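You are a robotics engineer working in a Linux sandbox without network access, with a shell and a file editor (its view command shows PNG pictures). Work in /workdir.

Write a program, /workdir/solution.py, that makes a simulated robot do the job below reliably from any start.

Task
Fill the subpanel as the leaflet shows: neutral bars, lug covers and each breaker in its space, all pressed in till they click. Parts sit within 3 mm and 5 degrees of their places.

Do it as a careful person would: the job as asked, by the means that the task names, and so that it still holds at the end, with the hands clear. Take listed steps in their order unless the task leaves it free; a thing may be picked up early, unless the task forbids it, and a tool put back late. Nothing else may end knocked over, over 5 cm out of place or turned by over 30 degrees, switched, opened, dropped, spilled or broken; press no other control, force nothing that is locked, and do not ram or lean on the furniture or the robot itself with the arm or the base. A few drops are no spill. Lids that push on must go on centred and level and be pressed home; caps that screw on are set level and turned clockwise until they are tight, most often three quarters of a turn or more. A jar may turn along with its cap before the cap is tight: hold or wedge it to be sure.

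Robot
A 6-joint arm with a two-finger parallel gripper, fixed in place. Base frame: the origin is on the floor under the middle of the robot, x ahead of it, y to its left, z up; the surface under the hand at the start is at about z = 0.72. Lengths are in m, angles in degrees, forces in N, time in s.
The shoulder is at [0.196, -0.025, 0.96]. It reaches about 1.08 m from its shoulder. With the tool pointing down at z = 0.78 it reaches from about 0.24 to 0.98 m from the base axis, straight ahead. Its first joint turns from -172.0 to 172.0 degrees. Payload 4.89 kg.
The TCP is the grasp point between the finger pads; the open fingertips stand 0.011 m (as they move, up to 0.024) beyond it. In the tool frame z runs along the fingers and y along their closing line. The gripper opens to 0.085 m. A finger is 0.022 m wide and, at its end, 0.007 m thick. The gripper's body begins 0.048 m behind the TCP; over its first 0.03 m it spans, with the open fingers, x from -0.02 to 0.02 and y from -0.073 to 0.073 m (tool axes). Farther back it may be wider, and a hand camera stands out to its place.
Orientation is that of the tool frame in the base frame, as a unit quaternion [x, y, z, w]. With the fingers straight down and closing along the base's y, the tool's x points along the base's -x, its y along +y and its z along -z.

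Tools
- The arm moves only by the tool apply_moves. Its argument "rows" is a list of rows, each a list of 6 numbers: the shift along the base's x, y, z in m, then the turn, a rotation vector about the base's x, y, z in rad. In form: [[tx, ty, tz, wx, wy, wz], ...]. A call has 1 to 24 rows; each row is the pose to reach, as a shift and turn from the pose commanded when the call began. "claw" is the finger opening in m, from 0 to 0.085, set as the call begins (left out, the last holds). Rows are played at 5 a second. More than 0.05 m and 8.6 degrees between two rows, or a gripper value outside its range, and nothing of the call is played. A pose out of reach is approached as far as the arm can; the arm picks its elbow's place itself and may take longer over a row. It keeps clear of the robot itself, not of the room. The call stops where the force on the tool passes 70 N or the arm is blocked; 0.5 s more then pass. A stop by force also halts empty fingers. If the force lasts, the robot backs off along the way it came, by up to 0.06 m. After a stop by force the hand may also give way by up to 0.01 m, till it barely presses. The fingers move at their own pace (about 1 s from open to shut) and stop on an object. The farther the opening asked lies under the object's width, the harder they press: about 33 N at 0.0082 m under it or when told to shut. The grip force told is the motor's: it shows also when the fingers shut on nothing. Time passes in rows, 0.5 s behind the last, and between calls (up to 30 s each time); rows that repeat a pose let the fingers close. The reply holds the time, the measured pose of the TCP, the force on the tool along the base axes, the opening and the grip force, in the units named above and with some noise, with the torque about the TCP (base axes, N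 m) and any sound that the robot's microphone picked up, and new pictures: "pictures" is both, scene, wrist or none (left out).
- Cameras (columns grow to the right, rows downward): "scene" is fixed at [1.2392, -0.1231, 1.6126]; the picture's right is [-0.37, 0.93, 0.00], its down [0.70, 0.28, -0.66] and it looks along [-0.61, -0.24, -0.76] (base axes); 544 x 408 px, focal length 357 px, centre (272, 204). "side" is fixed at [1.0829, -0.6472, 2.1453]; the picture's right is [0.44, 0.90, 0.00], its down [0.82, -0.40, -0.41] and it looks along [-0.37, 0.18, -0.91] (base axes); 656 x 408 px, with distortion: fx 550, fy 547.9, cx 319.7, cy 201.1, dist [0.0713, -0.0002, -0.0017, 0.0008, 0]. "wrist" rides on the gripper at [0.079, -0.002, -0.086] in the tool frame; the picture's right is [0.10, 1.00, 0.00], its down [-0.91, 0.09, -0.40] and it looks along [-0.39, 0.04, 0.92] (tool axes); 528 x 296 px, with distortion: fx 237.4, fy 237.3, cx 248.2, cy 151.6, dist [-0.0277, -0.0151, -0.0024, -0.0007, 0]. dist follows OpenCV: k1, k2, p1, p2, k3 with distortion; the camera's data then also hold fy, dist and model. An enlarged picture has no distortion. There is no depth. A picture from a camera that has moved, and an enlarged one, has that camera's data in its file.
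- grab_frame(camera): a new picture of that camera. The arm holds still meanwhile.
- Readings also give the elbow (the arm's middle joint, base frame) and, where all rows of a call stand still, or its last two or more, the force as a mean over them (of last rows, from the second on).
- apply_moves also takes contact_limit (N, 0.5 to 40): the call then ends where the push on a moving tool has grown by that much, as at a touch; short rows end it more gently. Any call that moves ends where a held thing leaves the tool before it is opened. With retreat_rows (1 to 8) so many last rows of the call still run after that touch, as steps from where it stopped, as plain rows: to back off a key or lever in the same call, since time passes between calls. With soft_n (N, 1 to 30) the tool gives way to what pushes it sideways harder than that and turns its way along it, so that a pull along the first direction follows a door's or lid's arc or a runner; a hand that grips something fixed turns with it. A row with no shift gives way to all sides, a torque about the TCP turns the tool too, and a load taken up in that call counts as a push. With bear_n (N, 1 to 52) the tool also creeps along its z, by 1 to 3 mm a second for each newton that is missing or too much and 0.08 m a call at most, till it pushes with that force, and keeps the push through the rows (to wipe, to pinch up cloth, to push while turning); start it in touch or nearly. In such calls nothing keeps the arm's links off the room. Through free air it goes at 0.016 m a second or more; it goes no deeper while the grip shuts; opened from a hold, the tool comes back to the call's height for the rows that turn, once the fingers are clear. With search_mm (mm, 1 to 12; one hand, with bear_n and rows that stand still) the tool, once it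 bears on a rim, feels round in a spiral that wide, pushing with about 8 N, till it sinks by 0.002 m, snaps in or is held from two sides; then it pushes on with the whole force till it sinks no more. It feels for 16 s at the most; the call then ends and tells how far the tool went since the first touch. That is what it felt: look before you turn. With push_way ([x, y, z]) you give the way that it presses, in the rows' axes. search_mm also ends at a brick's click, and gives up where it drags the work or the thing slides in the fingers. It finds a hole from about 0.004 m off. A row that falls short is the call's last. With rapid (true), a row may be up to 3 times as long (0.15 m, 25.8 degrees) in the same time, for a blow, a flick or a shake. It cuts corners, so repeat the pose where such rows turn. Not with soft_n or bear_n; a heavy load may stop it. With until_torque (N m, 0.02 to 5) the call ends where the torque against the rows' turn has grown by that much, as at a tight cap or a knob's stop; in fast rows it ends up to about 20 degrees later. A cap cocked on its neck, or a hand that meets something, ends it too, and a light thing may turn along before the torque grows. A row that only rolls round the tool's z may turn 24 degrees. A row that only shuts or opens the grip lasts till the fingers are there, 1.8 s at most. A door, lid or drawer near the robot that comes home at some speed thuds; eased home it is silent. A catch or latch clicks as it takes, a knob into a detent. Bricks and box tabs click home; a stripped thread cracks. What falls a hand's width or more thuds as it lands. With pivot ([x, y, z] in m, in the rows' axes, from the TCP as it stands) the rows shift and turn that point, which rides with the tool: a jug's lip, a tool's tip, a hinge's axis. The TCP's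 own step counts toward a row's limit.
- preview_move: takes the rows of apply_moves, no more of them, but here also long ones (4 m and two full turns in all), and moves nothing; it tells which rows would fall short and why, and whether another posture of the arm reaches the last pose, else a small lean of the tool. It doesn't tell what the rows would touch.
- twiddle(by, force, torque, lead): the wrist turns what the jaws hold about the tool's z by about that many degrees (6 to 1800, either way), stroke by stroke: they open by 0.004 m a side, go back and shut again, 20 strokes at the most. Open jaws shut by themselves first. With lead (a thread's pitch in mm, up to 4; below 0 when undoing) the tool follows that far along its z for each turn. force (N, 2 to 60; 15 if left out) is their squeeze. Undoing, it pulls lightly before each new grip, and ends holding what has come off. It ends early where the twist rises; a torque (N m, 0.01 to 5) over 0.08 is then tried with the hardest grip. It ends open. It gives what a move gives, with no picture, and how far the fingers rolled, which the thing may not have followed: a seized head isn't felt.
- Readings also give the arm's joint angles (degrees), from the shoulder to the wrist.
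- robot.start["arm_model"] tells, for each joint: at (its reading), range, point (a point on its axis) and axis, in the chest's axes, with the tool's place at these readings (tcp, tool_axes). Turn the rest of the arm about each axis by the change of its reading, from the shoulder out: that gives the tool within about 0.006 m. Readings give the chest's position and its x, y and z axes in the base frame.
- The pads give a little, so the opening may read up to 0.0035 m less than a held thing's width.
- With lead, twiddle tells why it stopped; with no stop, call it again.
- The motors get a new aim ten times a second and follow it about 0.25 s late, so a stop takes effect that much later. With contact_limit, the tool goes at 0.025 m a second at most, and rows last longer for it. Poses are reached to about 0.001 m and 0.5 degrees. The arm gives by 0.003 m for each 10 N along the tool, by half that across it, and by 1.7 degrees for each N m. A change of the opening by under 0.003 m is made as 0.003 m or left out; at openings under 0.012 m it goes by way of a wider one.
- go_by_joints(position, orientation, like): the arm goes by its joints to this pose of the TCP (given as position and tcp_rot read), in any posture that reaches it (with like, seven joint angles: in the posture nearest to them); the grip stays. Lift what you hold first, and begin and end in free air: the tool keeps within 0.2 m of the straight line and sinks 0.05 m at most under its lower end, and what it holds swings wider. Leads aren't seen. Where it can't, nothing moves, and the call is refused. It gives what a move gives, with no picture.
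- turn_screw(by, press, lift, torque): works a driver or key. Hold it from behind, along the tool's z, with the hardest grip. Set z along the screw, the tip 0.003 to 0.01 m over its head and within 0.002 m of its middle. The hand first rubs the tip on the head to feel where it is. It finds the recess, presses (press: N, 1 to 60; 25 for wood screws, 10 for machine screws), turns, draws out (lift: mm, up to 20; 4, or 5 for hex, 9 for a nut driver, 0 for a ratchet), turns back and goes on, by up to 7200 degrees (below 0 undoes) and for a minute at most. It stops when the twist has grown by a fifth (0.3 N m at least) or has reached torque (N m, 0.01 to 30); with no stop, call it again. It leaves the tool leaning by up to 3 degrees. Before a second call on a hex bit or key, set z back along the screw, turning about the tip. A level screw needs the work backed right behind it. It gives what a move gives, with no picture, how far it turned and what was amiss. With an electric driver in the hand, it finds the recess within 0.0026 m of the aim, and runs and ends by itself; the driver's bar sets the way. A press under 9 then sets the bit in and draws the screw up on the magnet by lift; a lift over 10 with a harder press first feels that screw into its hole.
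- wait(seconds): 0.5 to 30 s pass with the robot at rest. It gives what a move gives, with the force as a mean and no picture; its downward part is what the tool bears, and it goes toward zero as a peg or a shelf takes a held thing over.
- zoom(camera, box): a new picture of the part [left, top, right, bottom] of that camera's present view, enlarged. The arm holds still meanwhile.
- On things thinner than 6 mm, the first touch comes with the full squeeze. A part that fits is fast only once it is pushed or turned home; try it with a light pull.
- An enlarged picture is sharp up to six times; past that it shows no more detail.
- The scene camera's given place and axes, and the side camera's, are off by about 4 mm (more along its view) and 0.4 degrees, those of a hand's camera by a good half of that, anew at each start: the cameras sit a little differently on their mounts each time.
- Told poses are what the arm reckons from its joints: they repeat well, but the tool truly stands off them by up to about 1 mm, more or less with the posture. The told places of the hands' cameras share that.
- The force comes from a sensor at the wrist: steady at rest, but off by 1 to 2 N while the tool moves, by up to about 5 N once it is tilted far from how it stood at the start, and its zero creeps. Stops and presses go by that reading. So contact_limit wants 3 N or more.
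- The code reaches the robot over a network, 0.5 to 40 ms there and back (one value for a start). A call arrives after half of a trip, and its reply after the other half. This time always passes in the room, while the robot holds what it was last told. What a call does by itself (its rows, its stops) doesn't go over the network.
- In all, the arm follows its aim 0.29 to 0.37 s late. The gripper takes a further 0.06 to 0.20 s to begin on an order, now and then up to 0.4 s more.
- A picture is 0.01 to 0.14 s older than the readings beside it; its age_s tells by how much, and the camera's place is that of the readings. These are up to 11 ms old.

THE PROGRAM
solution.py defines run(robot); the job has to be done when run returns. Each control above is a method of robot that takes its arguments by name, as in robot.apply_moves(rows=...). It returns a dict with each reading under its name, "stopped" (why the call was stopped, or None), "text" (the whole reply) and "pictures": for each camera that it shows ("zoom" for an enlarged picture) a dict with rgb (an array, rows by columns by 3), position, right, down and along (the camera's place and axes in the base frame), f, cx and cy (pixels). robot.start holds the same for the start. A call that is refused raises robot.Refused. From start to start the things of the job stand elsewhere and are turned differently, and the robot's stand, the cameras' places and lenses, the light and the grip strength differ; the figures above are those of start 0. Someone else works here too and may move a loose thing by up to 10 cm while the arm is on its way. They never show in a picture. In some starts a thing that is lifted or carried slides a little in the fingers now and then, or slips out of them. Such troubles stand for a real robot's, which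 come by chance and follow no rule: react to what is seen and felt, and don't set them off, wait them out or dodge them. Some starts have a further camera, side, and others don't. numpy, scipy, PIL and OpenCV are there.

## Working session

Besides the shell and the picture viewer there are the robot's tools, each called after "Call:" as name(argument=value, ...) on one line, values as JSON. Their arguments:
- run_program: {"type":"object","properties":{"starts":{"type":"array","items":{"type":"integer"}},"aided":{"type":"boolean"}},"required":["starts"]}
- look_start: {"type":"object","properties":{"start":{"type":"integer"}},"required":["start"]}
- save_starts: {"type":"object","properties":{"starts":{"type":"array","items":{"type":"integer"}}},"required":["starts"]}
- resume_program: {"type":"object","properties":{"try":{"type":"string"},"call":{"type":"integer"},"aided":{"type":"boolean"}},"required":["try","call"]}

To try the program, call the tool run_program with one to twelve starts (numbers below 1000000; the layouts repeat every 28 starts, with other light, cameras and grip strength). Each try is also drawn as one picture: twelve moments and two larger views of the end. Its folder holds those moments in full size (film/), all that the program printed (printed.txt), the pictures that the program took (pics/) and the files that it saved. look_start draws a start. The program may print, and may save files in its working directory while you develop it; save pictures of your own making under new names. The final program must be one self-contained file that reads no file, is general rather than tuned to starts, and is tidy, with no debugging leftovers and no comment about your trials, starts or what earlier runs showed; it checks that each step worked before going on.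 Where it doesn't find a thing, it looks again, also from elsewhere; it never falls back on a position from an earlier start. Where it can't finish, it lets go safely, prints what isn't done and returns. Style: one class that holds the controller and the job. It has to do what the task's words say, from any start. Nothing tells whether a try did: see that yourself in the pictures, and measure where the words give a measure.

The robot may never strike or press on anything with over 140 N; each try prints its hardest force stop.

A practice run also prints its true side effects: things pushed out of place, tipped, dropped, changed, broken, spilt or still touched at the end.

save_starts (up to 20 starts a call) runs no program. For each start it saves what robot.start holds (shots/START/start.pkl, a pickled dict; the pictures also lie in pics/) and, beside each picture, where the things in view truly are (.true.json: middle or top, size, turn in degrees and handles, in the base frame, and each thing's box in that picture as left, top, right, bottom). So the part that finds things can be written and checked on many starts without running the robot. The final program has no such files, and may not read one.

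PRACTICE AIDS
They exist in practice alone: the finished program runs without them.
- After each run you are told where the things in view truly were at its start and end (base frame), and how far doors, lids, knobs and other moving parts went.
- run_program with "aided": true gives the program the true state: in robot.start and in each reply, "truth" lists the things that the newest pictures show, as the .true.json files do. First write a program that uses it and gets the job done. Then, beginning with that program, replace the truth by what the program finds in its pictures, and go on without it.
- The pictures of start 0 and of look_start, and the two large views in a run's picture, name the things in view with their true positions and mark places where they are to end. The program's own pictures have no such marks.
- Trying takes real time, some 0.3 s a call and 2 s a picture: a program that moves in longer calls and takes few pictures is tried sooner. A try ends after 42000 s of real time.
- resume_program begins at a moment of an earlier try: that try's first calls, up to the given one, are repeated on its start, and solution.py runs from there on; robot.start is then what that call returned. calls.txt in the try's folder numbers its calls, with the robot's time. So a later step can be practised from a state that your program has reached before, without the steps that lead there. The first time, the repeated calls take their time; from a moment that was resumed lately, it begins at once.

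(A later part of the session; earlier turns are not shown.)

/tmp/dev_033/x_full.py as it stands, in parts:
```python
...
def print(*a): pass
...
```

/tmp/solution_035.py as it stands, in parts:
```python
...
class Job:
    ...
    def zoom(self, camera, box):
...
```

Call:
run_program(starts=[1065,1066,1067,1068,1069,1070,1071,1072,1073,1074])

```text
start 1065: the simulator could not run this start; take another

start 1066: the program ran to its end; ended at 1215 s after 730 calls; force stops 0; side effects: none; picture: runs/035_start1066/film.png
truly, at the start (base frame, m): neutral bar middle [0.185, -0.674, 0.74], turned 3.0 degrees; neutral bar middle [0.619, -0.291, 0.74], turned -64.0 degrees; yellow lug cover middle [0.078, -0.764, 0.746], turned 168.0 degrees; yellow lug cover middle [0.673, -0.176, 0.746], turned 9.0 degrees; orange double breaker middle [0.236, -0.735, 0.768], turned -141.0 degrees; red breaker middle [0.731, -0.339, 0.768], turned -141.0 degrees; red breaker middle [0.18, -0.78, 0.768], turned -141.0 degrees; white breaker middle [0.191, -0.951, 0.747], turned -128.0 degrees; blue breaker middle [0.828, -0.404, 0.768], turned 39.0 degrees; blue breaker middle [0.138, -0.824, 0.768], turned -142.0 degrees; red breaker middle [0.269, -0.851, 0.768], turned -141.0 degrees; blue breaker middle [0.777, -0.301, 0.768], turned 39.0 degrees; white breaker middle [0.315, -0.814, 0.768], turned -141.0 degrees; red breaker middle [0.734, -0.478, 0.768], turned 39.0 degrees; blue breaker middle [0.781, -0.441, 0.768], turned -141.0 degrees; green double breaker middle [0.675, -0.383, 0.768], turned -141.0 degrees
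truly, at the end (base frame, m): neutral bar middle [0.443, -0.687, 0.787], turned -141.0 degrees; neutral bar middle [0.582, -0.575, 0.787], turned -141.0 degrees; yellow lug cover middle [0.292, -0.578, 0.786], turned -51.0 degrees; yellow lug cover middle [0.35, -0.532, 0.786], turned -51.0 degrees; orange double breaker middle [0.337, -0.654, 0.79], turned 39.0 degrees; red breaker middle [0.465, -0.551, 0.79], turned 39.0 degrees; red breaker middle [0.366, -0.631, 0.79], turned 38.0 degrees; white breaker middle [0.505, -0.52, 0.79], turned 39.0 degrees; blue breaker middle [0.485, -0.536, 0.79], turned 39.0 degrees; blue breaker middle [0.426, -0.583, 0.79], turned 39.0 degrees; red breaker middle [0.524, -0.504, 0.79], turned 39.0 degrees; blue breaker middle [0.544, -0.489, 0.79], turned 39.0 degrees; white breaker middle [0.406, -0.599, 0.791], turned 39.0 degrees; red breaker middle [0.387, -0.615, 0.79], turned 39.0 degrees; blue breaker middle [0.446, -0.567, 0.79], turned 39.0 degrees; green double breaker middle [0.574, -0.465, 0.79], turned 39.0 degrees
Trying again: stopped in row 5: the held thing left the tool; the commanded pose is now the measured one

start 1067: the program ran to its end; ended at 1046 s after 606 calls; force stops 0; side effects: none; picture: runs/035_start1067/film.png
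truly, at the start (base frame, m): neutral bar middle [0.275, -0.542, 0.735], turned -30.0 degrees; neutral bar middle [0.635, -0.058, 0.732], turned 140.0 degrees; yellow lug cover middle [0.37, -0.774, 0.738], turned -136.0 degrees; yellow lug cover middle [0.733, -0.013, 0.738], turned -57.0 degrees; orange double breaker middle [0.38, -0.588, 0.76], turned -130.0 degrees; red breaker middle [0.479, -0.611, 0.76], turned 46.0 degrees; red breaker middle [0.334, -0.642, 0.76], turned -130.0 degrees; white breaker middle [0.854, -0.194, 0.76], turned 50.0 degrees; blue breaker middle [0.435, -0.694, 0.76], turned -130.0 degrees; blue breaker middle [0.229, -0.677, 0.739], turned -123.0 degrees; red breaker middle [0.892, -0.149, 0.76], turned 50.0 degrees; blue breaker middle [0.397, -0.74, 0.76], turned -130.0 degrees; white breaker middle [0.816, -0.24, 0.76], turned -130.0 degrees; red breaker middle [0.741, 0.088, 0.732], turned 50.0 degrees; blue breaker middle [0.785, -0.104, 0.76], turned 48.0 degrees; green double breaker middle [0.739, -0.159, 0.76], turned -130.0 degrees
truly, at the end (base frame, m): neutral bar middle [0.572, -0.5, 0.779], turned -130.0 degrees; neutral bar middle [0.687, -0.363, 0.779], turned 50.0 degrees; yellow lug cover middle [0.404, -0.423, 0.778], turned 140.0 degrees; yellow lug cover middle [0.452, -0.367, 0.778], turned -40.0 degrees; orange double breaker middle [0.463, -0.489, 0.782], turned 50.0 degrees; red breaker middle [0.487, -0.46, 0.782], turned 50.0 degrees; red breaker middle [0.503, -0.441, 0.782], turned 50.0 degrees; white breaker middle [0.6, -0.325, 0.782], turned 50.0 degrees; blue breaker middle [0.535, -0.402, 0.782], turned 50.0 degrees; blue breaker middle [0.632, -0.287, 0.782], turned 50.0 degrees; red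 breaker middle [0.567, -0.364, 0.782], turned 50.0 degrees; blue breaker middle [0.584, -0.345, 0.782], turned 50.0 degrees; white breaker middle [0.519, -0.422, 0.782], turned 50.0 degrees; red breaker middle [0.616, -0.306, 0.782], turned 50.0 degrees; blue breaker middle [0.551, -0.383, 0.782], turned 50.0 degrees; green double breaker middle [0.656, -0.258, 0.783], turned 50.0 degrees

start 1068: the program ran to its end; ended at 4176 s after 2479 calls; force stops 0; side effects: sp breaker3 on the floor; picture: runs/035_start1068/film.png
truly, at the start (base frame, m): neutral bar middle [0.309, -0.478, 0.737], turned 125.0 degrees; neutral bar middle [0.687, -0.025, 0.74], turned -167.0 degrees; yellow lug cover middle [0.197, -0.567, 0.742], turned -11.0 degrees; yellow lug cover middle [0.612, 0.009, 0.73], turned -130.0 degrees; orange double breaker middle [0.408, -0.536, 0.764], turned -129.0 degrees; red breaker middle [0.327, -0.637, 0.764], turned 51.0 degrees; red breaker middle [0.271, -0.578, 0.743], turned 178.0 degrees; white breaker middle [0.416, -0.739, 0.743], turned -129.0 degrees; blue breaker middle [0.464, -0.641, 0.764], turned -129.0 degrees; blue breaker middle [0.501, -0.595, 0.764], turned 51.0 degrees; red breaker middle [0.798, -0.051, 0.764], turned -129.0 degrees; blue breaker middle [0.799, -0.165, 0.764], turned 133.0 degrees; white breaker middle [0.835, -0.006, 0.764], turned -129.0 degrees; red breaker middle [0.904, -0.093, 0.764], turned -129.0 degrees; blue breaker middle [0.868, -0.139, 0.764], turned -129.0 degrees; green double breaker middle [0.715, -0.078, 0.756], turned -39.0 degrees
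truly, at the end (base frame, m): neutral bar middle [0.596, -0.446, 0.783], turned -129.0 degrees; neutral bar middle [0.706, -0.309, 0.783], turned -129.0 degrees; yellow lug cover middle [0.428, -0.374, 0.781], turned -39.0 degrees; yellow lug cover middle [0.474, -0.317, 0.781], turned -129.0 degrees; orange double breaker middle [0.488, -0.437, 0.786], turned 51.0 degrees; red breaker middle [0.511, -0.408, 0.786], turned 51.0 degrees; red breaker middle [-0.649, -0.536, 0.008], turned 43.0 degrees; white breaker middle [0.62, -0.273, 0.786], turned 51.0 degrees; blue breaker middle [0.651, -0.235, 0.786], turned 51.0 degrees; blue breaker middle [0.558, -0.35, 0.786], turned 51.0 degrees; red breaker middle [0.527, -0.389, 0.786], turned 51.0 degrees; blue breaker middle [0.573, -0.331, 0.786], turned 51.0 degrees; white breaker middle [0.542, -0.37, 0.786], turned 51.0 degrees; red breaker middle [0.589, -0.312, 0.787], turned 51.0 degrees; blue breaker middle [0.604, -0.292, 0.786], turned 51.0 degrees; green double breaker middle [0.674, -0.206, 0.786], turned 51.0 degrees
Trying again: the fingers met something on their way to the part
Trying again: stopped in row 10: the held thing left the tool; the commanded pose is now the measured one
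Trying again: stopped in row 4: the held thing left the tool; the commanded pose is now the measured one
Not done: part 14 of the leaflet (red) is not pressed into its place

start 1069: the program ran to its end; ended at 1202 s after 723 calls; force stops 0; side effects: none; picture: runs/035_start1069/film.png
truly, at the start (base frame, m): neutral bar middle [0.239, -0.563, 0.743], turned 112.0 degrees; neutral bar middle [0.62, -0.137, 0.746], turned -11.0 degrees; yellow lug cover middle [0.201, -0.645, 0.749], turned 10.0 degrees; yellow lug cover middle [0.7, 0.003, 0.743], turned 101.0 degrees; orange double breaker middle [0.681, -0.208, 0.77], turned -131.0 degrees; red breaker middle [0.414, -0.673, 0.77], turned -131.0 degrees; red breaker middle [0.243, -0.707, 0.77], turned 49.0 degrees; white breaker middle [0.346, -0.83, 0.75], turned -108.0 degrees; blue breaker middle [0.376, -0.716, 0.77], turned -131.0 degrees; blue breaker middle [0.726, -0.157, 0.77], turned -131.0 degrees; red breaker middle [0.79, -0.245, 0.77], turned -131.0 degrees; blue breaker middle [0.752, -0.288, 0.77], turned -131.0 degrees; white breaker middle [0.605, -0.026, 0.746], turned 139.0 degrees; red breaker middle [0.763, -0.114, 0.77], turned 50.0 degrees; blue breaker middle [0.281, -0.664, 0.77], turned 49.0 degrees; green double breaker middle [0.326, -0.612, 0.77], turned -131.0 degrees
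truly, at the end (base frame, m): neutral bar middle [0.626, -0.404, 0.788], turned 48.0 degrees; neutral bar middle [0.513, -0.533, 0.788], turned -131.0 degrees; yellow lug cover middle [0.353, -0.455, 0.787], turned 49.0 degrees; yellow lug cover middle [0.4, -0.402, 0.787], turned 139.0 degrees; orange double breaker middle [0.408, -0.519, 0.791], turned 48.0 degrees; red breaker middle [0.432, -0.492, 0.791], turned 49.0 degrees; red breaker middle [0.448, -0.474, 0.791], turned 49.0 degrees; white breaker middle [0.544, -0.365, 0.791], turned 49.0 degrees; blue breaker middle [0.48, -0.438, 0.791], turned 49.0 degrees; blue breaker middle [0.528, -0.383, 0.791], turned 48.0 degrees; red breaker middle [0.512, -0.402, 0.791], turned 49.0 degrees; blue breaker middle [0.496, -0.42, 0.791], turned 49.0 degrees; white breaker middle [0.464, -0.456, 0.791], turned 49.0 degrees; red breaker middle [0.559, -0.347, 0.792], turned 48.0 degrees; blue breaker middle [0.575, -0.329, 0.792], turned 49.0 degrees; green double breaker middle [0.599, -0.302, 0.792], turned 49.0 degrees
Trying again: stopped in row 6: the held thing left the tool; the commanded pose is now the measured one

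start 1070: the program ran to its end; ended at 1327 s after 760 calls; force stops 0; side effects: none; picture: runs/035_start1070/film.png
truly, at the start (base frame, m): neutral bar middle [0.227, -0.663, 0.744], turned 6.0 degrees; neutral bar middle [0.656, -0.208, 0.744], turned -5.0 degrees; yellow lug cover middle [0.157, -0.723, 0.746], turned 69.0 degrees; yellow lug cover middle [0.591, -0.191, 0.746], turned -41.0 degrees; orange double breaker middle [0.712, -0.302, 0.769], turned 47.0 degrees; red breaker middle [0.422, -0.778, 0.769], turned -133.0 degrees; red breaker middle [0.76, -0.25, 0.769], turned -133.0 degrees; white breaker middle [0.28, -0.905, 0.743], turned -133.0 degrees; blue breaker middle [0.284, -0.764, 0.769], turned 47.0 degrees; blue breaker middle [0.184, -0.792, 0.747], turned -153.0 degrees; red breaker middle [0.824, -0.343, 0.769], turned -133.0 degrees; blue breaker middle [0.784, -0.387, 0.769], turned -133.0 degrees; white breaker middle [0.865, -0.3, 0.769], turned -133.0 degrees; red breaker middle [0.702, -0.108, 0.747], turned 170.0 degrees; blue breaker middle [0.382, -0.821, 0.769], turned 47.0 degrees; green double breaker middle [0.332, -0.712, 0.769], turned 47.0 degrees
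truly, at the end (base frame, m): neutral bar middle [0.529, -0.634, 0.787], turned 47.0 degrees; neutral bar middle [0.649, -0.504, 0.787], turned -133.0 degrees; yellow lug cover middle [0.364, -0.55, 0.786], turned -43.0 degrees; yellow lug cover middle [0.415, -0.496, 0.786], turned -43.0 degrees; orange double breaker middle [0.42, -0.618, 0.79], turned 47.0 degrees; red breaker middle [0.446, -0.59, 0.79], turned 47.0 degrees; red breaker middle [0.531, -0.498, 0.791], turned 47.0 degrees; white breaker middle [0.565, -0.462, 0.79], turned 47.0 degrees; blue breaker middle [0.497, -0.535, 0.79], turned 47.0 degrees; blue breaker middle [0.599, -0.425, 0.79], turned 47.0 degrees; red breaker middle [0.462, -0.572, 0.79], turned 47.0 degrees; blue breaker middle [0.514, -0.517, 0.791], turned 47.0 degrees; white breaker middle [0.479, -0.554, 0.79], turned 47.0 degrees; red breaker middle [0.582, -0.443, 0.79], turned 47.0 degrees; blue breaker middle [0.548, -0.48, 0.79], turned 47.0 degrees; green double breaker middle [0.624, -0.397, 0.79], turned 47.0 degrees
Trying again: stopped in row 19: the held thing left the tool; the commanded pose is now the measured one
Trying again: stopped in row 3: the held thing left the tool; the commanded pose is now the measured one

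start 1071: the program ran to its end; ended at 1330 s after 750 calls; force stops 0; side effects: none; picture: runs/035_start1071/film.png
truly, at the start (base frame, m): neutral bar middle [0.231, -0.562, 0.731], turned -69.0 degrees; neutral bar middle [0.671, 0.002, 0.731], turned -137.0 degrees; yellow lug cover middle [0.242, -0.636, 0.736], turned 170.0 degrees; yellow lug cover middle [0.672, 0.092, 0.724], turned -122.0 degrees; orange double breaker middle [0.726, -0.153, 0.758], turned 50.0 degrees; red breaker middle [0.465, -0.627, 0.758], turned -130.0 degrees; red breaker middle [0.875, -0.144, 0.758], turned -130.0 degrees; white breaker middle [0.771, -0.1, 0.758], turned 50.0 degrees; blue breaker middle [0.428, -0.671, 0.758], turned -130.0 degrees; blue breaker middle [0.284, -0.732, 0.731], turned -130.0 degrees; red breaker middle [0.8, -0.232, 0.758], turned -130.0 degrees; blue breaker middle [0.837, -0.188, 0.758], turned -130.0 degrees; white breaker middle [0.33, -0.62, 0.758], turned -130.0 degrees; red breaker middle [0.745, 0.025, 0.737], turned 32.0 degrees; blue breaker middle [0.39, -0.715, 0.758], turned 50.0 degrees; green double breaker middle [0.375, -0.567, 0.758], turned 50.0 degrees
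truly, at the end (base frame, m): neutral bar middle [0.562, -0.484, 0.776], turned -130.0 degrees; neutral bar middle [0.674, -0.352, 0.776], turned 50.0 degrees; yellow lug cover middle [0.399, -0.408, 0.775], turned -130.0 degrees; yellow lug cover middle [0.445, -0.354, 0.775], turned 140.0 degrees; orange double breaker middle [0.456, -0.472, 0.779], turned 50.0 degrees; red breaker middle [0.48, -0.444, 0.779], turned 50.0 degrees; red breaker middle [0.558, -0.351, 0.779], turned 49.0 degrees; white breaker middle [0.59, -0.314, 0.779], turned 50.0 degrees; blue breaker middle [0.527, -0.388, 0.779], turned 50.0 degrees; blue breaker middle [0.621, -0.277, 0.779], turned 50.0 degrees; red breaker middle [0.495, -0.426, 0.779], turned 50.0 degrees; blue breaker middle [0.542, -0.37, 0.78], turned 50.0 degrees; white breaker middle [0.511, -0.407, 0.779], turned 50.0 degrees; red breaker middle [0.605, -0.296, 0.779], turned 50.0 degrees; blue breaker middle [0.574, -0.333, 0.779], turned 50.0 degrees; green double breaker middle [0.645, -0.249, 0.78], turned 50.0 degrees
Trying again: stopped in row 7: the held thing left the tool; the commanded pose is now the measured one
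Trying again: stopped in row 5: the held thing left the tool; the commanded pose is now the measured one
Trying again: stopped in row 10: the held thing left the tool; the commanded pose is now the measured one

start 1072: the program ran to its end; ended at 1364 s after 740 calls; force stops 0; side effects: none; picture: runs/035_start1072/film.png
truly, at the start (base frame, m): neutral bar middle [0.287, -0.64, 0.743], turned 50.0 degrees; neutral bar middle [0.671, -0.055, 0.748], turned -40.0 degrees; yellow lug cover middle [0.251, -0.621, 0.737], turned 157.0 degrees; yellow lug cover middle [0.73, 0.081, 0.751], turned -174.0 degrees; orange double breaker middle [0.413, -0.532, 0.772], turned -128.0 degrees; red breaker middle [0.502, -0.589, 0.772], turned -130.0 degrees; red breaker middle [0.466, -0.632, 0.772], turned 50.0 degrees; white breaker middle [0.413, -0.767, 0.745], turned -130.0 degrees; blue breaker middle [0.37, -0.583, 0.772], turned 50.0 degrees; blue breaker middle [0.33, -0.702, 0.745], turned -130.0 degrees; red breaker middle [0.86, -0.159, 0.772], turned -130.0 degrees; blue breaker middle [0.824, -0.202, 0.772], turned -130.0 degrees; white breaker middle [0.76, -0.362, 0.751], turned -44.0 degrees; red breaker middle [0.83, -0.031, 0.772], turned -130.0 degrees; blue breaker middle [0.794, -0.074, 0.772], turned -130.0 degrees; green double breaker middle [0.751, -0.125, 0.772], turned -130.0 degrees
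truly, at the end (base frame, m): neutral bar middle [0.702, -0.319, 0.789], turned -130.0 degrees; neutral bar middle [0.595, -0.448, 0.789], turned -130.0 degrees; yellow lug cover middle [0.436, -0.377, 0.788], turned -130.0 degrees; yellow lug cover middle [0.481, -0.323, 0.788], turned 140.0 degrees; orange double breaker middle [0.492, -0.438, 0.792], turned 50.0 degrees; red breaker middle [0.515, -0.411, 0.792], turned 50.0 degrees; red breaker middle [0.529, -0.393, 0.793], turned 50.0 degrees; white breaker middle [0.621, -0.283, 0.792], turned 50.0 degrees; blue breaker middle [0.56, -0.356, 0.793], turned 50.0 degrees; blue breaker middle [0.651, -0.247, 0.792], turned 50.0 degrees; red breaker middle [0.59, -0.32, 0.792], turned 50.0 degrees; blue breaker middle [0.575, -0.338, 0.793], turned 50.0 degrees; white breaker middle [0.545, -0.374, 0.792], turned 50.0 degrees; red breaker middle [0.636, -0.265, 0.793], turned 50.0 degrees; blue breaker middle [0.605, -0.302, 0.793], turned 50.0 degrees; green double breaker middle [0.674, -0.219, 0.793], turned 50.0 degrees
Trying again: stopped in row 15: the held thing left the tool; the commanded pose is now the measured one
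Trying again: stopped in row 6: the held thing left the tool; the commanded pose is now the measured one
Trying again: stopped in row 7: the held thing left the tool; the commanded pose is now the measured one

start 1073: the program ran to its end; ended at 1528 s after 858 calls; force stops 1, the hardest at 70 N; side effects: none; picture: runs/035_start1073/film.png
truly, at the start (base frame, m): neutral bar middle [0.227, -0.573, 0.743], turned 85.0 degrees; neutral bar middle [0.621, -0.077, 0.74], turned -11.0 degrees; yellow lug cover middle [0.206, -0.66, 0.745], turned -62.0 degrees; yellow lug cover middle [0.498, -0.081, 0.733], turned 52.0 degrees; orange double breaker middle [0.317, -0.62, 0.767], turned -129.0 degrees; red breaker middle [0.274, -0.672, 0.767], turned 51.0 degrees; red breaker middle [0.698, -0.156, 0.767], turned -129.0 degrees; white breaker middle [0.31, -0.834, 0.744], turned -129.0 degrees; blue breaker middle [0.801, -0.197, 0.767], turned -129.0 degrees; blue breaker middle [0.145, -0.686, 0.746], turned -146.0 degrees; red breaker middle [0.37, -0.721, 0.767], turned 52.0 degrees; blue breaker middle [0.679, -0.25, 0.747], turned -34.0 degrees; white breaker middle [0.765, -0.241, 0.767], turned 51.0 degrees; red breaker middle [0.678, 0.011, 0.739], turned 51.0 degrees; blue breaker middle [0.406, -0.678, 0.767], turned 51.0 degrees; green double breaker middle [0.632, -0.176, 0.758], turned 53.0 degrees
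truly, at the end (base frame, m): neutral bar middle [0.499, -0.535, 0.785], turned 51.0 degrees; neutral bar middle [0.607, -0.404, 0.785], turned -129.0 degrees; yellow lug cover middle [0.338, -0.464, 0.783], turned 50.0 degrees; yellow lug cover middle [0.383, -0.409, 0.783], turned 141.0 degrees; orange double breaker middle [0.395, -0.525, 0.787], turned 50.0 degrees; red breaker middle [0.418, -0.497, 0.787], turned 51.0 degrees; red breaker middle [0.494, -0.405, 0.788], turned 51.0 degrees; white breaker middle [0.524, -0.368, 0.788], turned 50.0 degrees; blue breaker middle [0.479, -0.424, 0.788], turned 51.0 degrees; blue breaker middle [0.509, -0.387, 0.788], turned 51.0 degrees; red breaker middle [0.433, -0.479, 0.787], turned 50.0 degrees; blue breaker middle [0.554, -0.331, 0.788], turned 51.0 degrees; white breaker middle [0.448, -0.461, 0.788], turned 51.0 degrees; red breaker middle [0.539, -0.35, 0.788], turned 51.0 degrees; blue breaker middle [0.463, -0.442, 0.788], turned 51.0 degrees; green double breaker middle [0.577, -0.303, 0.788], turned 50.0 degrees
Trying again: stopped in row 19: the held thing left the tool; the commanded pose is now the measured one
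Trying again: stopped in row 6: the held thing left the tool; the commanded pose is now the measured one

start 1074: the program ran to its end; ended at 1213 s after 721 calls; force stops 0; side effects: none; picture: runs/035_start1074/film.png
truly, at the start (base frame, m): neutral bar middle [0.345, -0.598, 0.751], turned 87.0 degrees; neutral bar middle [0.733, -0.135, 0.751], turned 176.0 degrees; yellow lug cover middle [0.286, -0.625, 0.753], turned -110.0 degrees; yellow lug cover middle [0.768, -0.019, 0.753], turned -125.0 degrees; orange double breaker middle [0.798, -0.218, 0.776], turned -130.0 degrees; red breaker middle [0.871, -0.388, 0.776], turned -55.0 degrees; red breaker middle [0.494, -0.755, 0.776], turned 50.0 degrees; white breaker middle [0.456, -0.801, 0.776], turned -130.0 degrees; blue breaker middle [0.393, -0.703, 0.776], turned 50.0 degrees; blue breaker middle [0.255, -0.696, 0.754], turned 180.0 degrees; red breaker middle [0.532, -0.71, 0.776], turned -130.0 degrees; blue breaker middle [0.875, -0.3, 0.776], turned -130.0 degrees; white breaker middle [0.913, -0.254, 0.776], turned 49.0 degrees; red breaker middle [0.844, -0.164, 0.776], turned -130.0 degrees; blue breaker middle [0.882, -0.118, 0.776], turned -130.0 degrees; green double breaker middle [0.439, -0.648, 0.776], turned -130.0 degrees
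truly, at the end (base frame, m): neutral bar middle [0.631, -0.56, 0.794], turned 50.0 degrees; neutral bar middle [0.746, -0.424, 0.794], turned 50.0 degrees; yellow lug cover middle [0.463, -0.484, 0.793], turned -40.0 degrees; yellow lug cover middle [0.51, -0.427, 0.793], turned -130.0 degrees; orange double breaker middle [0.521, -0.549, 0.797], turned 50.0 degrees; red breaker middle [0.627, -0.424, 0.797], turned 50.0 degrees; red breaker middle [0.675, -0.366, 0.798], turned 50.0 degrees; white breaker middle [0.578, -0.482, 0.797], turned 50.0 degrees; blue breaker middle [0.594, -0.462, 0.797], turned 50.0 degrees; blue breaker middle [0.691, -0.347, 0.798], turned 50.0 degrees; red breaker middle [0.562, -0.501, 0.797], turned 50.0 degrees; blue breaker middle [0.61, -0.443, 0.798], turned 50.0 degrees; white breaker middle [0.659, -0.385, 0.798], turned 50.0 degrees; red breaker middle [0.546, -0.52, 0.797], turned 50.0 degrees; blue breaker middle [0.643, -0.404, 0.797], turned 50.0 degrees; green double breaker middle [0.716, -0.318, 0.797], turned 50.0 degrees
```

View /workdir/runs/035_start1068/film.png

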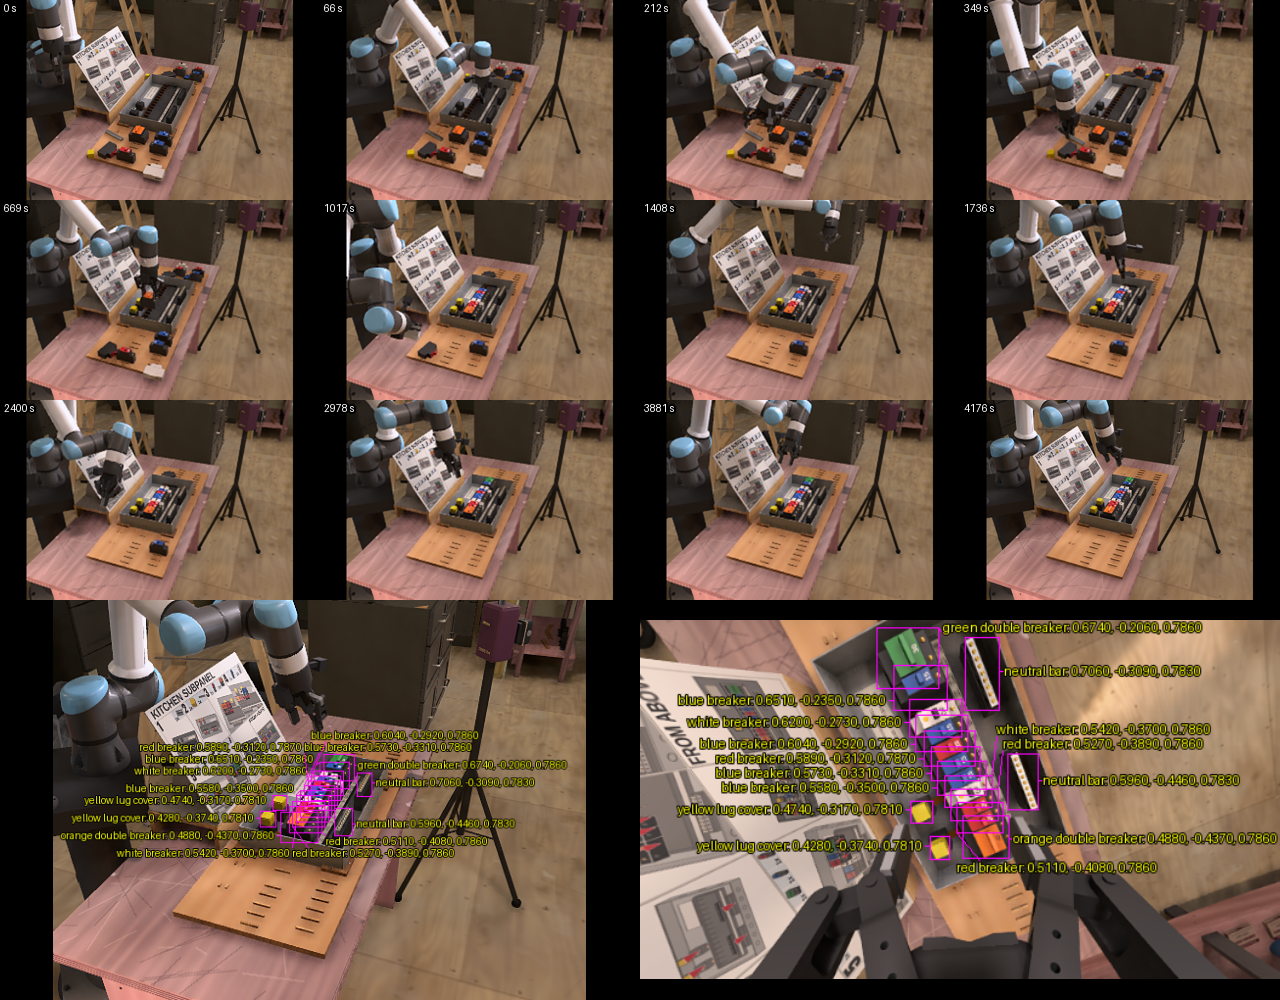

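```bash
cd /workdir && ls runs/035_start1068 && cat runs/035_start1068/printed.txt | cut -c1-200 && head -5 runs/035_start1068/calls.txt | cut -c1-250 && grep -n -E "left the tool|thud|bear_n" runs/035_start1068/calls.txt | cut -c1-200 | head -40; cat tools/pv.py; ls runs/035_start1068/pics | wc -l
```

```text
calls.txt
film
film.png
pics
printed.txt
solution.py
Trying again: the fingers met something on their way to the part
Trying again: stopped in row 10: the held thing left the tool; the commanded pose is now the measured one
Trying again: stopped in row 4: the held thing left the tool; the commanded pose is now the measured one
Not done: part 14 of the leaflet (red) is not pressed into its place
1 0.1 s zoom
2 3.3 s zoom
3 5.2 s zoom
4 8.6 s zoom
5 15.6 s apply_moves
"""pv.py run c0 c1 [cols scale]: the program's zoom pictures between two calls -> view/a.png"""
import sys,glob,cv2,numpy as np,json
sys.path.insert(0,'/workdir/tools'); from mont import mont
def pics(run):
    calls=[l.split() for l in open(f'/workdir/runs/{run}/calls.txt')]
    z=[(int(c[0]),float(c[1])) for c in calls if c[3]=='zoom']
    fs=sorted(glob.glob(f'/workdir/runs/{run}/pics/*_zoom.png'),key=lambda f:int(f.split('/')[-1].split('_')[0]))
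    return [(c,t,f) for (c,t),f in zip(z,fs)]
if __name__=='__main__':
    run,a,b=sys.argv[1],int(sys.argv[2]),int(sys.argv[3]); ims=[]
    for c,t,f in pics(run):
        if a<=c<=b:
            im=cv2.imread(f); cv2.putText(im,f'{c} {t:.0f}s',(4,20),0,.7,(0,255,0),2); ims.append(im); print(c,json.load(open(f[:-3]+'json'))['position'],end='; ')
    cv2.imwrite('/workdir/view/a.png',mont(ims,int(sys.argv[4]) if len(sys.argv)>4 else 4,float(sys.argv[5]) if len(sys.argv)>5 else .6))
2952
```

```bash
cd /workdir && awk '$2>1090 && $2<1330 {printf "%s:%d:%s ", $1,$2,substr($4,1,2)} ' runs/035_start1068/calls.txt; echo; awk 'NF>4' runs/035_start1068/calls.txt | head -5; ls runs/035_start1068/pics | sed 's/[0-9]*_//' | sort | uniq -c; ls runs/035_start1068/film
```

```text
568:1107:ap 569:1109:ap 570:1109:zo 571:1112:ap 572:1114:ap 573:1116:ap 574:1116:zo 575:1120:ap 576:1120:zo 577:1121:ap 578:1125:ap 579:1125:zo 580:1125:zo 581:1125:zo 582:1126:ap 583:1128:ap 584:1130:ap 585:1131:ap 586:1132:ap 587:1133:ap 588:1135:ap 589:1136:ap 590:1137:ap 591:1139:ap 592:1141:ap 593:1146:ap 594:1147:ap 595:1147:zo 596:1151:ap 597:1153:ap 598:1156:ap 599:1156:zo 600:1161:ap 601:1162:ap 602:1164:ap 603:1166:ap 604:1166:zo 605:1166:zo 606:1171:ap 607:1171:zo 608:1171:zo 609:1173:ap 610:1174:zo 611:1174:zo 612:1174:zo 613:1174:zo 614:1176:ap 615:1176:zo 616:1176:zo 617:1176:zo 618:1176:zo 619:1182:ap 620:1186:ap 621:1186:zo 622:1186:zo 623:1186:zo 624:1186:zo 625:1189:ap 626:1189:zo 627:1189:zo 628:1194:ap 629:1197:ap 630:1197:zo 631:1197:zo 632:1197:zo 633:1197:zo 634:1199:ap 635:1199:zo 636:1199:zo 637:1199:zo 638:1199:zo 639:1202:ap 640:1202:zo 641:1202:zo 642:1202:zo 643:1202:zo 644:1205:ap 645:1205:zo 646:1205:zo 647:1205:zo 648:1205:zo 649:1218:ap 650:1218:zo 651:1222:ap 652:1222:zo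 653:1226:ap 654:1226:zo 655:1231:ap 656:1231:zo 657:1231:zo 658:1231:zo 659:1231:zo 660:1231:zo 661:1231:zo 662:1234:ap 663:1234:zo 664:1234:zo 665:1234:zo 666:1234:zo 667:1237:ap 668:1237:zo 669:1237:zo 670:1237:zo 671:1237:zo 672:1239:ap 673:1239:zo 674:1239:zo 675:1239:zo 676:1239:zo 677:1242:ap 678:1242:zo 679:1242:zo 680:1242:zo 681:1242:zo 682:1244:ap 683:1244:zo 684:1244:zo 685:1244:zo 686:1244:zo 687:1253:ap 688:1254:ap 689:1254:zo 690:1254:zo 691:1257:ap 692:1257:zo 693:1259:ap 694:1259:zo 695:1262:ap 696:1262:zo 697:1271:ap 698:1271:zo 699:1274:ap 700:1274:zo 701:1278:ap 702:1278:zo 703:1281:ap 704:1281:zo 705:1284:ap 706:1284:zo 707:1289:ap 708:1291:ap 709:1291:zo 710:1295:ap 711:1295:zo 712:1295:zo 713:1298:ap 714:1298:zo 715:1298:zo 716:1298:zo 717:1298:zo 718:1301:ap 719:1301:zo 720:1301:zo 721:1301:zo 722:1301:zo 723:1303:ap 724:1303:zo 725:1303:zo 726:1303:zo 727:1303:zo 
      1 scene.json
      1 scene.png
      1 side.json
      1 side.png
      1 wrist.json
      1 wrist.png
   1473 zoom.json
   1473 zoom.png
00_0s.png
01_66s.png
02_212s.png
03_349s.png
04_669s.png
05_1017s.png
06_1408s.png
07_1736s.png
08_2400s.png
09_2978s.png
10_3881s.png
11_4176s.png
```

```bash
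cd /workdir && python3 tools/pv.py 035_start1068 594 627 5 0.5
```

```text
595 [0.3416, -0.6649, 0.8624]; 599 [0.341, -0.6644, 0.8632]; 604 [0.0967, -0.5927, 1.0808]; 605 [0.0967, -0.5927, 1.0808]; 607 [0.1337, -0.4292, 1.0925]; 608 [0.1337, -0.4292, 1.0924]; 610 [0.2449, -0.4068, 1.0808]; 611 [0.2449, -0.4068, 1.0808]; 612 [0.2449, -0.4068, 1.0808]; 613 [0.2449, -0.4068, 1.0808]; 615 [0.2122, -0.5332, 1.0972]; 616 [0.2122, -0.5331, 1.0972]; 617 [0.2122, -0.5331, 1.0972]; 618 [0.2122, -0.5331, 1.0972]; 621 [0.8852, -0.053, 1.1212]; 622 [0.8852, -0.053, 1.1212]; 623 [0.8852, -0.0529, 1.1212]; 624 [0.8852, -0.0529, 1.1212]; 626 [0.7662, -0.1169, 1.0964]; 627 [0.7662, -0.1169, 1.0964]; 
```

View /workdir/view/a.png

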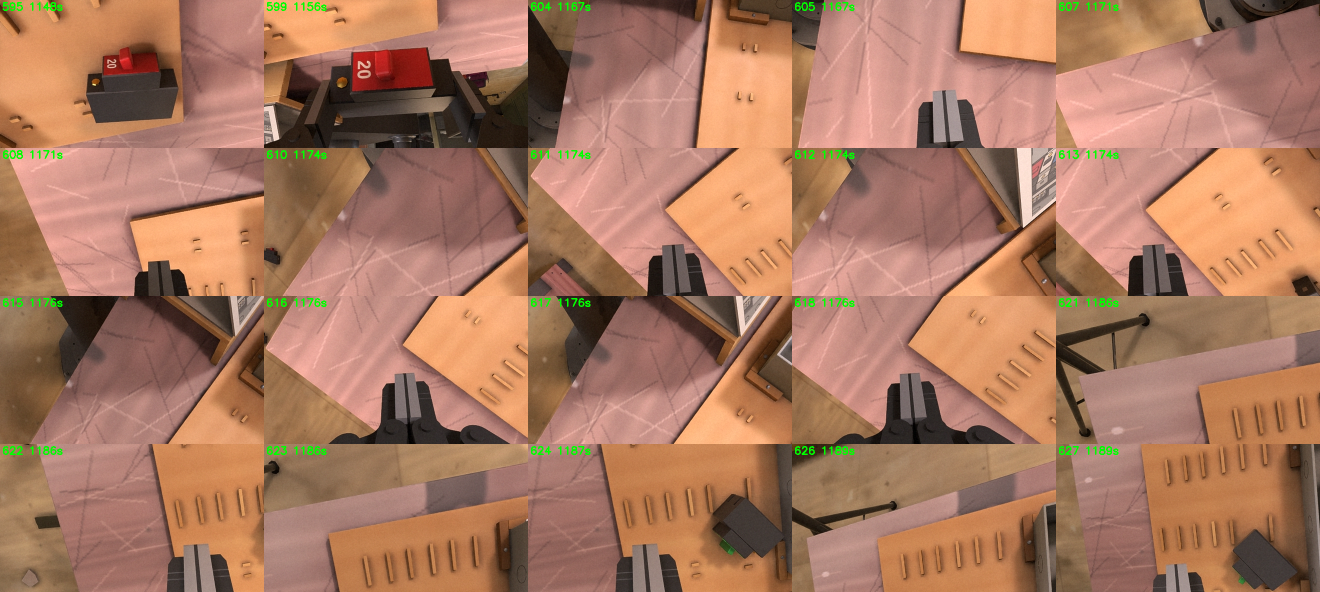

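```bash
cd /workdir && cat > solution.py <<'E'
import numpy as np
def run(robot):
    s=robot.start
    print({k:s[k] for k in ('t','position','tcp_rot','width','force','grip_force','stopped') if k in s})
    print(s['text'][:600])
    for cam in ('wrist','scene','side'):
        r=robot.grab_frame(camera=cam)
        print(cam,r.get('t'),[t for t in r.get('truth',[]) if 'red' in str(t)[:60] and t['middle'][0]<0.4])
    robot.zoom(camera='scene',box=[40,200,240,350])
E
grep -n "def way_out" -A 14 /tmp/solution_035.py; grep -n "def set_claw" -A 14 /tmp/solution_035.py;  grep -n "def slide" -A 22 /tmp/solution_035.py; grep -n "def move" -A 26 /tmp/solution_035.py
```

```text
1624:    def way_out(self, tool, shape, pose, holding=True):
1625-        """Poses from a grip on a part up along the pads, till hand and load are clear of all parts."""
1626-        way, heights = unit(Z - tool[2, 1] * tool[:3, 1]), apply(pose, corners(shape.bounds))[:, 2]
1627-        lowest = min(apply(tool, all_corners(self.hand(0.04)))[:, 2].min(), heights.min() if holding else np.inf)
1628-        rise = max(self.panel[2, 3] + CRUISE, heights.max() + 12 * MM) - lowest
1629-        return shift(np.outer(np.linspace(0, rise / way[2], 9), way)) @ tool
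1630-
1631-    def opening_at(self, take, pose, solids, margin):
1632-        """The opening with which the hand gets at a part at that pose and away from it, or None."""
1633-        shape = take.part.shape
1634-        way, own = self.way_out(pose @ take.hold, shape, pose), make_solids([(pose, shape.boxes)])
1635-        if (box_gaps(way[:1], self.hand(take.width), solids, margin).min() < margin
1636-                or self.arm_room(way[::2], solids).min() < min(margin, MM)):
1637-            return None
1638-        lifted = box_gaps(way @ inverse(take.hold), shape.boxes, solids, 0)
1294:    def set_claw(self, opening):
1295-        self.command(np.zeros((3, 6)), claw=float(np.clip(opening, 0, OPEN)))
1296-
1297-    def arm_room(self, poses, solids):
1298-        """For each tool pose, the arm's play and its gap to the solids; below zero where it cannot go."""
1299-        _, play, balls, radii = posture(self.arm, poses)
1300-        gaps, near = play.copy(), play > -0.05
1301-        gaps[near] = ball_gaps(balls[near], radii, solids) - ARM_DOUBT
1302-        return np.column_stack([play, gaps])
1303-
1304-    def arm_costs(self, poses, solids):
1305-        """For each tool pose, how awkward the arm's posture is."""
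1306-        room, angles = self.arm_room(poses, solids), posture(self.arm, poses)[0]
1307-        strain = np.square((angles[:, 2:] - [80, 105, 88, 0]) / [65, 75, 55, 200]).sum(1)
1308-        cramp = 15 * np.maximum(1 - room.min(1) / ROOMY, 0) ** 2 + 2 * np.maximum(8 - room[:, 1] / MM, 0)
1287:    def slide(self, goal, stride=0.015, **options):
1288-        return self.follow(between(self.aim, goal, stride), **options)
1289-
1290-    def obstructed(self, goal):
1291-        """Goes straight to a pose and tells whether something is in the way; a single jolt does not count."""
1292-        return all(self.slide(goal, contact_limit=6) for _ in range(2))
1293-
1294-    def set_claw(self, opening):
1295-        self.command(np.zeros((3, 6)), claw=float(np.clip(opening, 0, OPEN)))
1296-
1297-    def arm_room(self, poses, solids):
1298-        """For each tool pose, the arm's play and its gap to the solids; below zero where it cannot go."""
1299-        _, play, balls, radii = posture(self.arm, poses)
1300-        gaps, near = play.copy(), play > -0.05
1301-        gaps[near] = ball_gaps(balls[near], radii, solids) - ARM_DOUBT
1302-        return np.column_stack([play, gaps])
1303-
1304-    def arm_costs(self, poses, solids):
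1305-        """For each tool pose, how awkward the arm's posture is."""
1306-        room, angles = self.arm_room(poses, solids), posture(self.arm, poses)[0]
1307-        strain = np.square((angles[:, 2:] - [80, 105, 88, 0]) / [65, 75, 55, 200]).sum(1)
1308-        cramp = 15 * np.maximum(1 - room.min(1) / ROOMY, 0) ** 2 + 2 * np.maximum(8 - room[:, 1] / MM, 0)
1309-        return np.where((room > [MM, self.least_gap]).all(1), strain + cramp, np.inf)
```

Call:
resume_program(try="035_start1068", call=601, aided=true)

```text
start 1068: the program crashed; ended at 1163 s after 1 calls; force stops 0; side effects: sp breaker3 on the floor; picture: runs/036_start1068/film.png
truly, at the start (base frame, m): neutral bar middle [0.309, -0.478, 0.737], turned 125.0 degrees; neutral bar middle [0.687, -0.025, 0.74], turned -167.0 degrees; yellow lug cover middle [0.197, -0.567, 0.742], turned -11.0 degrees; yellow lug cover middle [0.612, 0.009, 0.73], turned -130.0 degrees; orange double breaker middle [0.408, -0.536, 0.764], turned -129.0 degrees; red breaker middle [0.327, -0.637, 0.764], turned 51.0 degrees; red breaker middle [0.271, -0.578, 0.743], turned 178.0 degrees; white breaker middle [0.416, -0.739, 0.743], turned -129.0 degrees; blue breaker middle [0.464, -0.641, 0.764], turned -129.0 degrees; blue breaker middle [0.501, -0.595, 0.764], turned 51.0 degrees; red breaker middle [0.798, -0.051, 0.764], turned -129.0 degrees; blue breaker middle [0.799, -0.165, 0.764], turned 133.0 degrees; white breaker middle [0.835, -0.006, 0.764], turned -129.0 degrees; red breaker middle [0.904, -0.093, 0.764], turned -129.0 degrees; blue breaker middle [0.868, -0.139, 0.764], turned -129.0 degrees; green double breaker middle [0.715, -0.078, 0.756], turned -39.0 degrees
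truly, at the end (base frame, m): neutral bar middle [0.596, -0.446, 0.783], turned -129.0 degrees; neutral bar middle [0.706, -0.309, 0.783], turned -129.0 degrees; yellow lug cover middle [0.428, -0.374, 0.781], turned -39.0 degrees; yellow lug cover middle [0.474, -0.317, 0.781], turned -129.0 degrees; orange double breaker middle [0.488, -0.437, 0.786], turned 51.0 degrees; red breaker middle [0.511, -0.408, 0.786], turned 51.0 degrees; red breaker middle [-0.153, -0.249, 0.047], turned 137.0 degrees; white breaker middle [0.62, -0.273, 0.786], turned 51.0 degrees; blue breaker middle [0.464, -0.641, 0.764], turned -129.0 degrees; blue breaker middle [0.558, -0.35, 0.786], turned 51.0 degrees; red breaker middle [0.527, -0.389, 0.786], turned 51.0 degrees; blue breaker middle [0.573, -0.331, 0.786], turned 51.0 degrees; white breaker middle [0.542, -0.37, 0.786], turned 51.0 degrees; red breaker middle [0.588, -0.312, 0.787], turned 51.0 degrees; blue breaker middle [0.604, -0.293, 0.786], turned 51.0 degrees; green double breaker middle [0.715, -0.078, 0.756], turned -41.0 degrees
{'t': 1162.5, 'position': [0.1709, -0.4997, 0.8628], 'tcp_rot': [0.854, 0.281, 0.259, -0.353], 'width': 0.0428, 'force': [2.7, 0.0, 0.6], 'grip_force': 0.8, 'stopped': 'stopped in row 4: the held thing left the tool; the commanded pose is now the measured one'}
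t: 1162.5
position: [0.1709, -0.4997, 0.8628]
tcp_rot: [0.854, 0.281, 0.259, -0.353]
force: [2.7, 0.0, 0.6]
moment: [0.01, 0.23, 0.33]
width: 0.0428
grip_force: 0.8
joint angles: [-97.0, 39.3, 0.0, 81.1, 69.1, 81.3, 42.5]
elbow: [0.0341, -0.2681, 1.289]
joints allow a turn about the tool's z of: [130.0, -210.0]
chest position: [-0.0001, 0.0001, 0.96]
chest axes: [[1.0, 0.0, 0.0], [0.0, 1.0, 0.0], [0.0, 0.0, 1.0]]
heard: thud, thud
stopped in row 4: the held thing left the tool; the commanded pose is now the measured one
Traceback (most recent call last):
  File "solution.py", line 8, in run
    print(cam,r.get('t'),[t for t in r.get('truth',[]) if 'red' in str(t)[:60] and t['middle'][0]<0.4])
                                                                                   ~^^^^^^^^^^
KeyError: 'middle'
```

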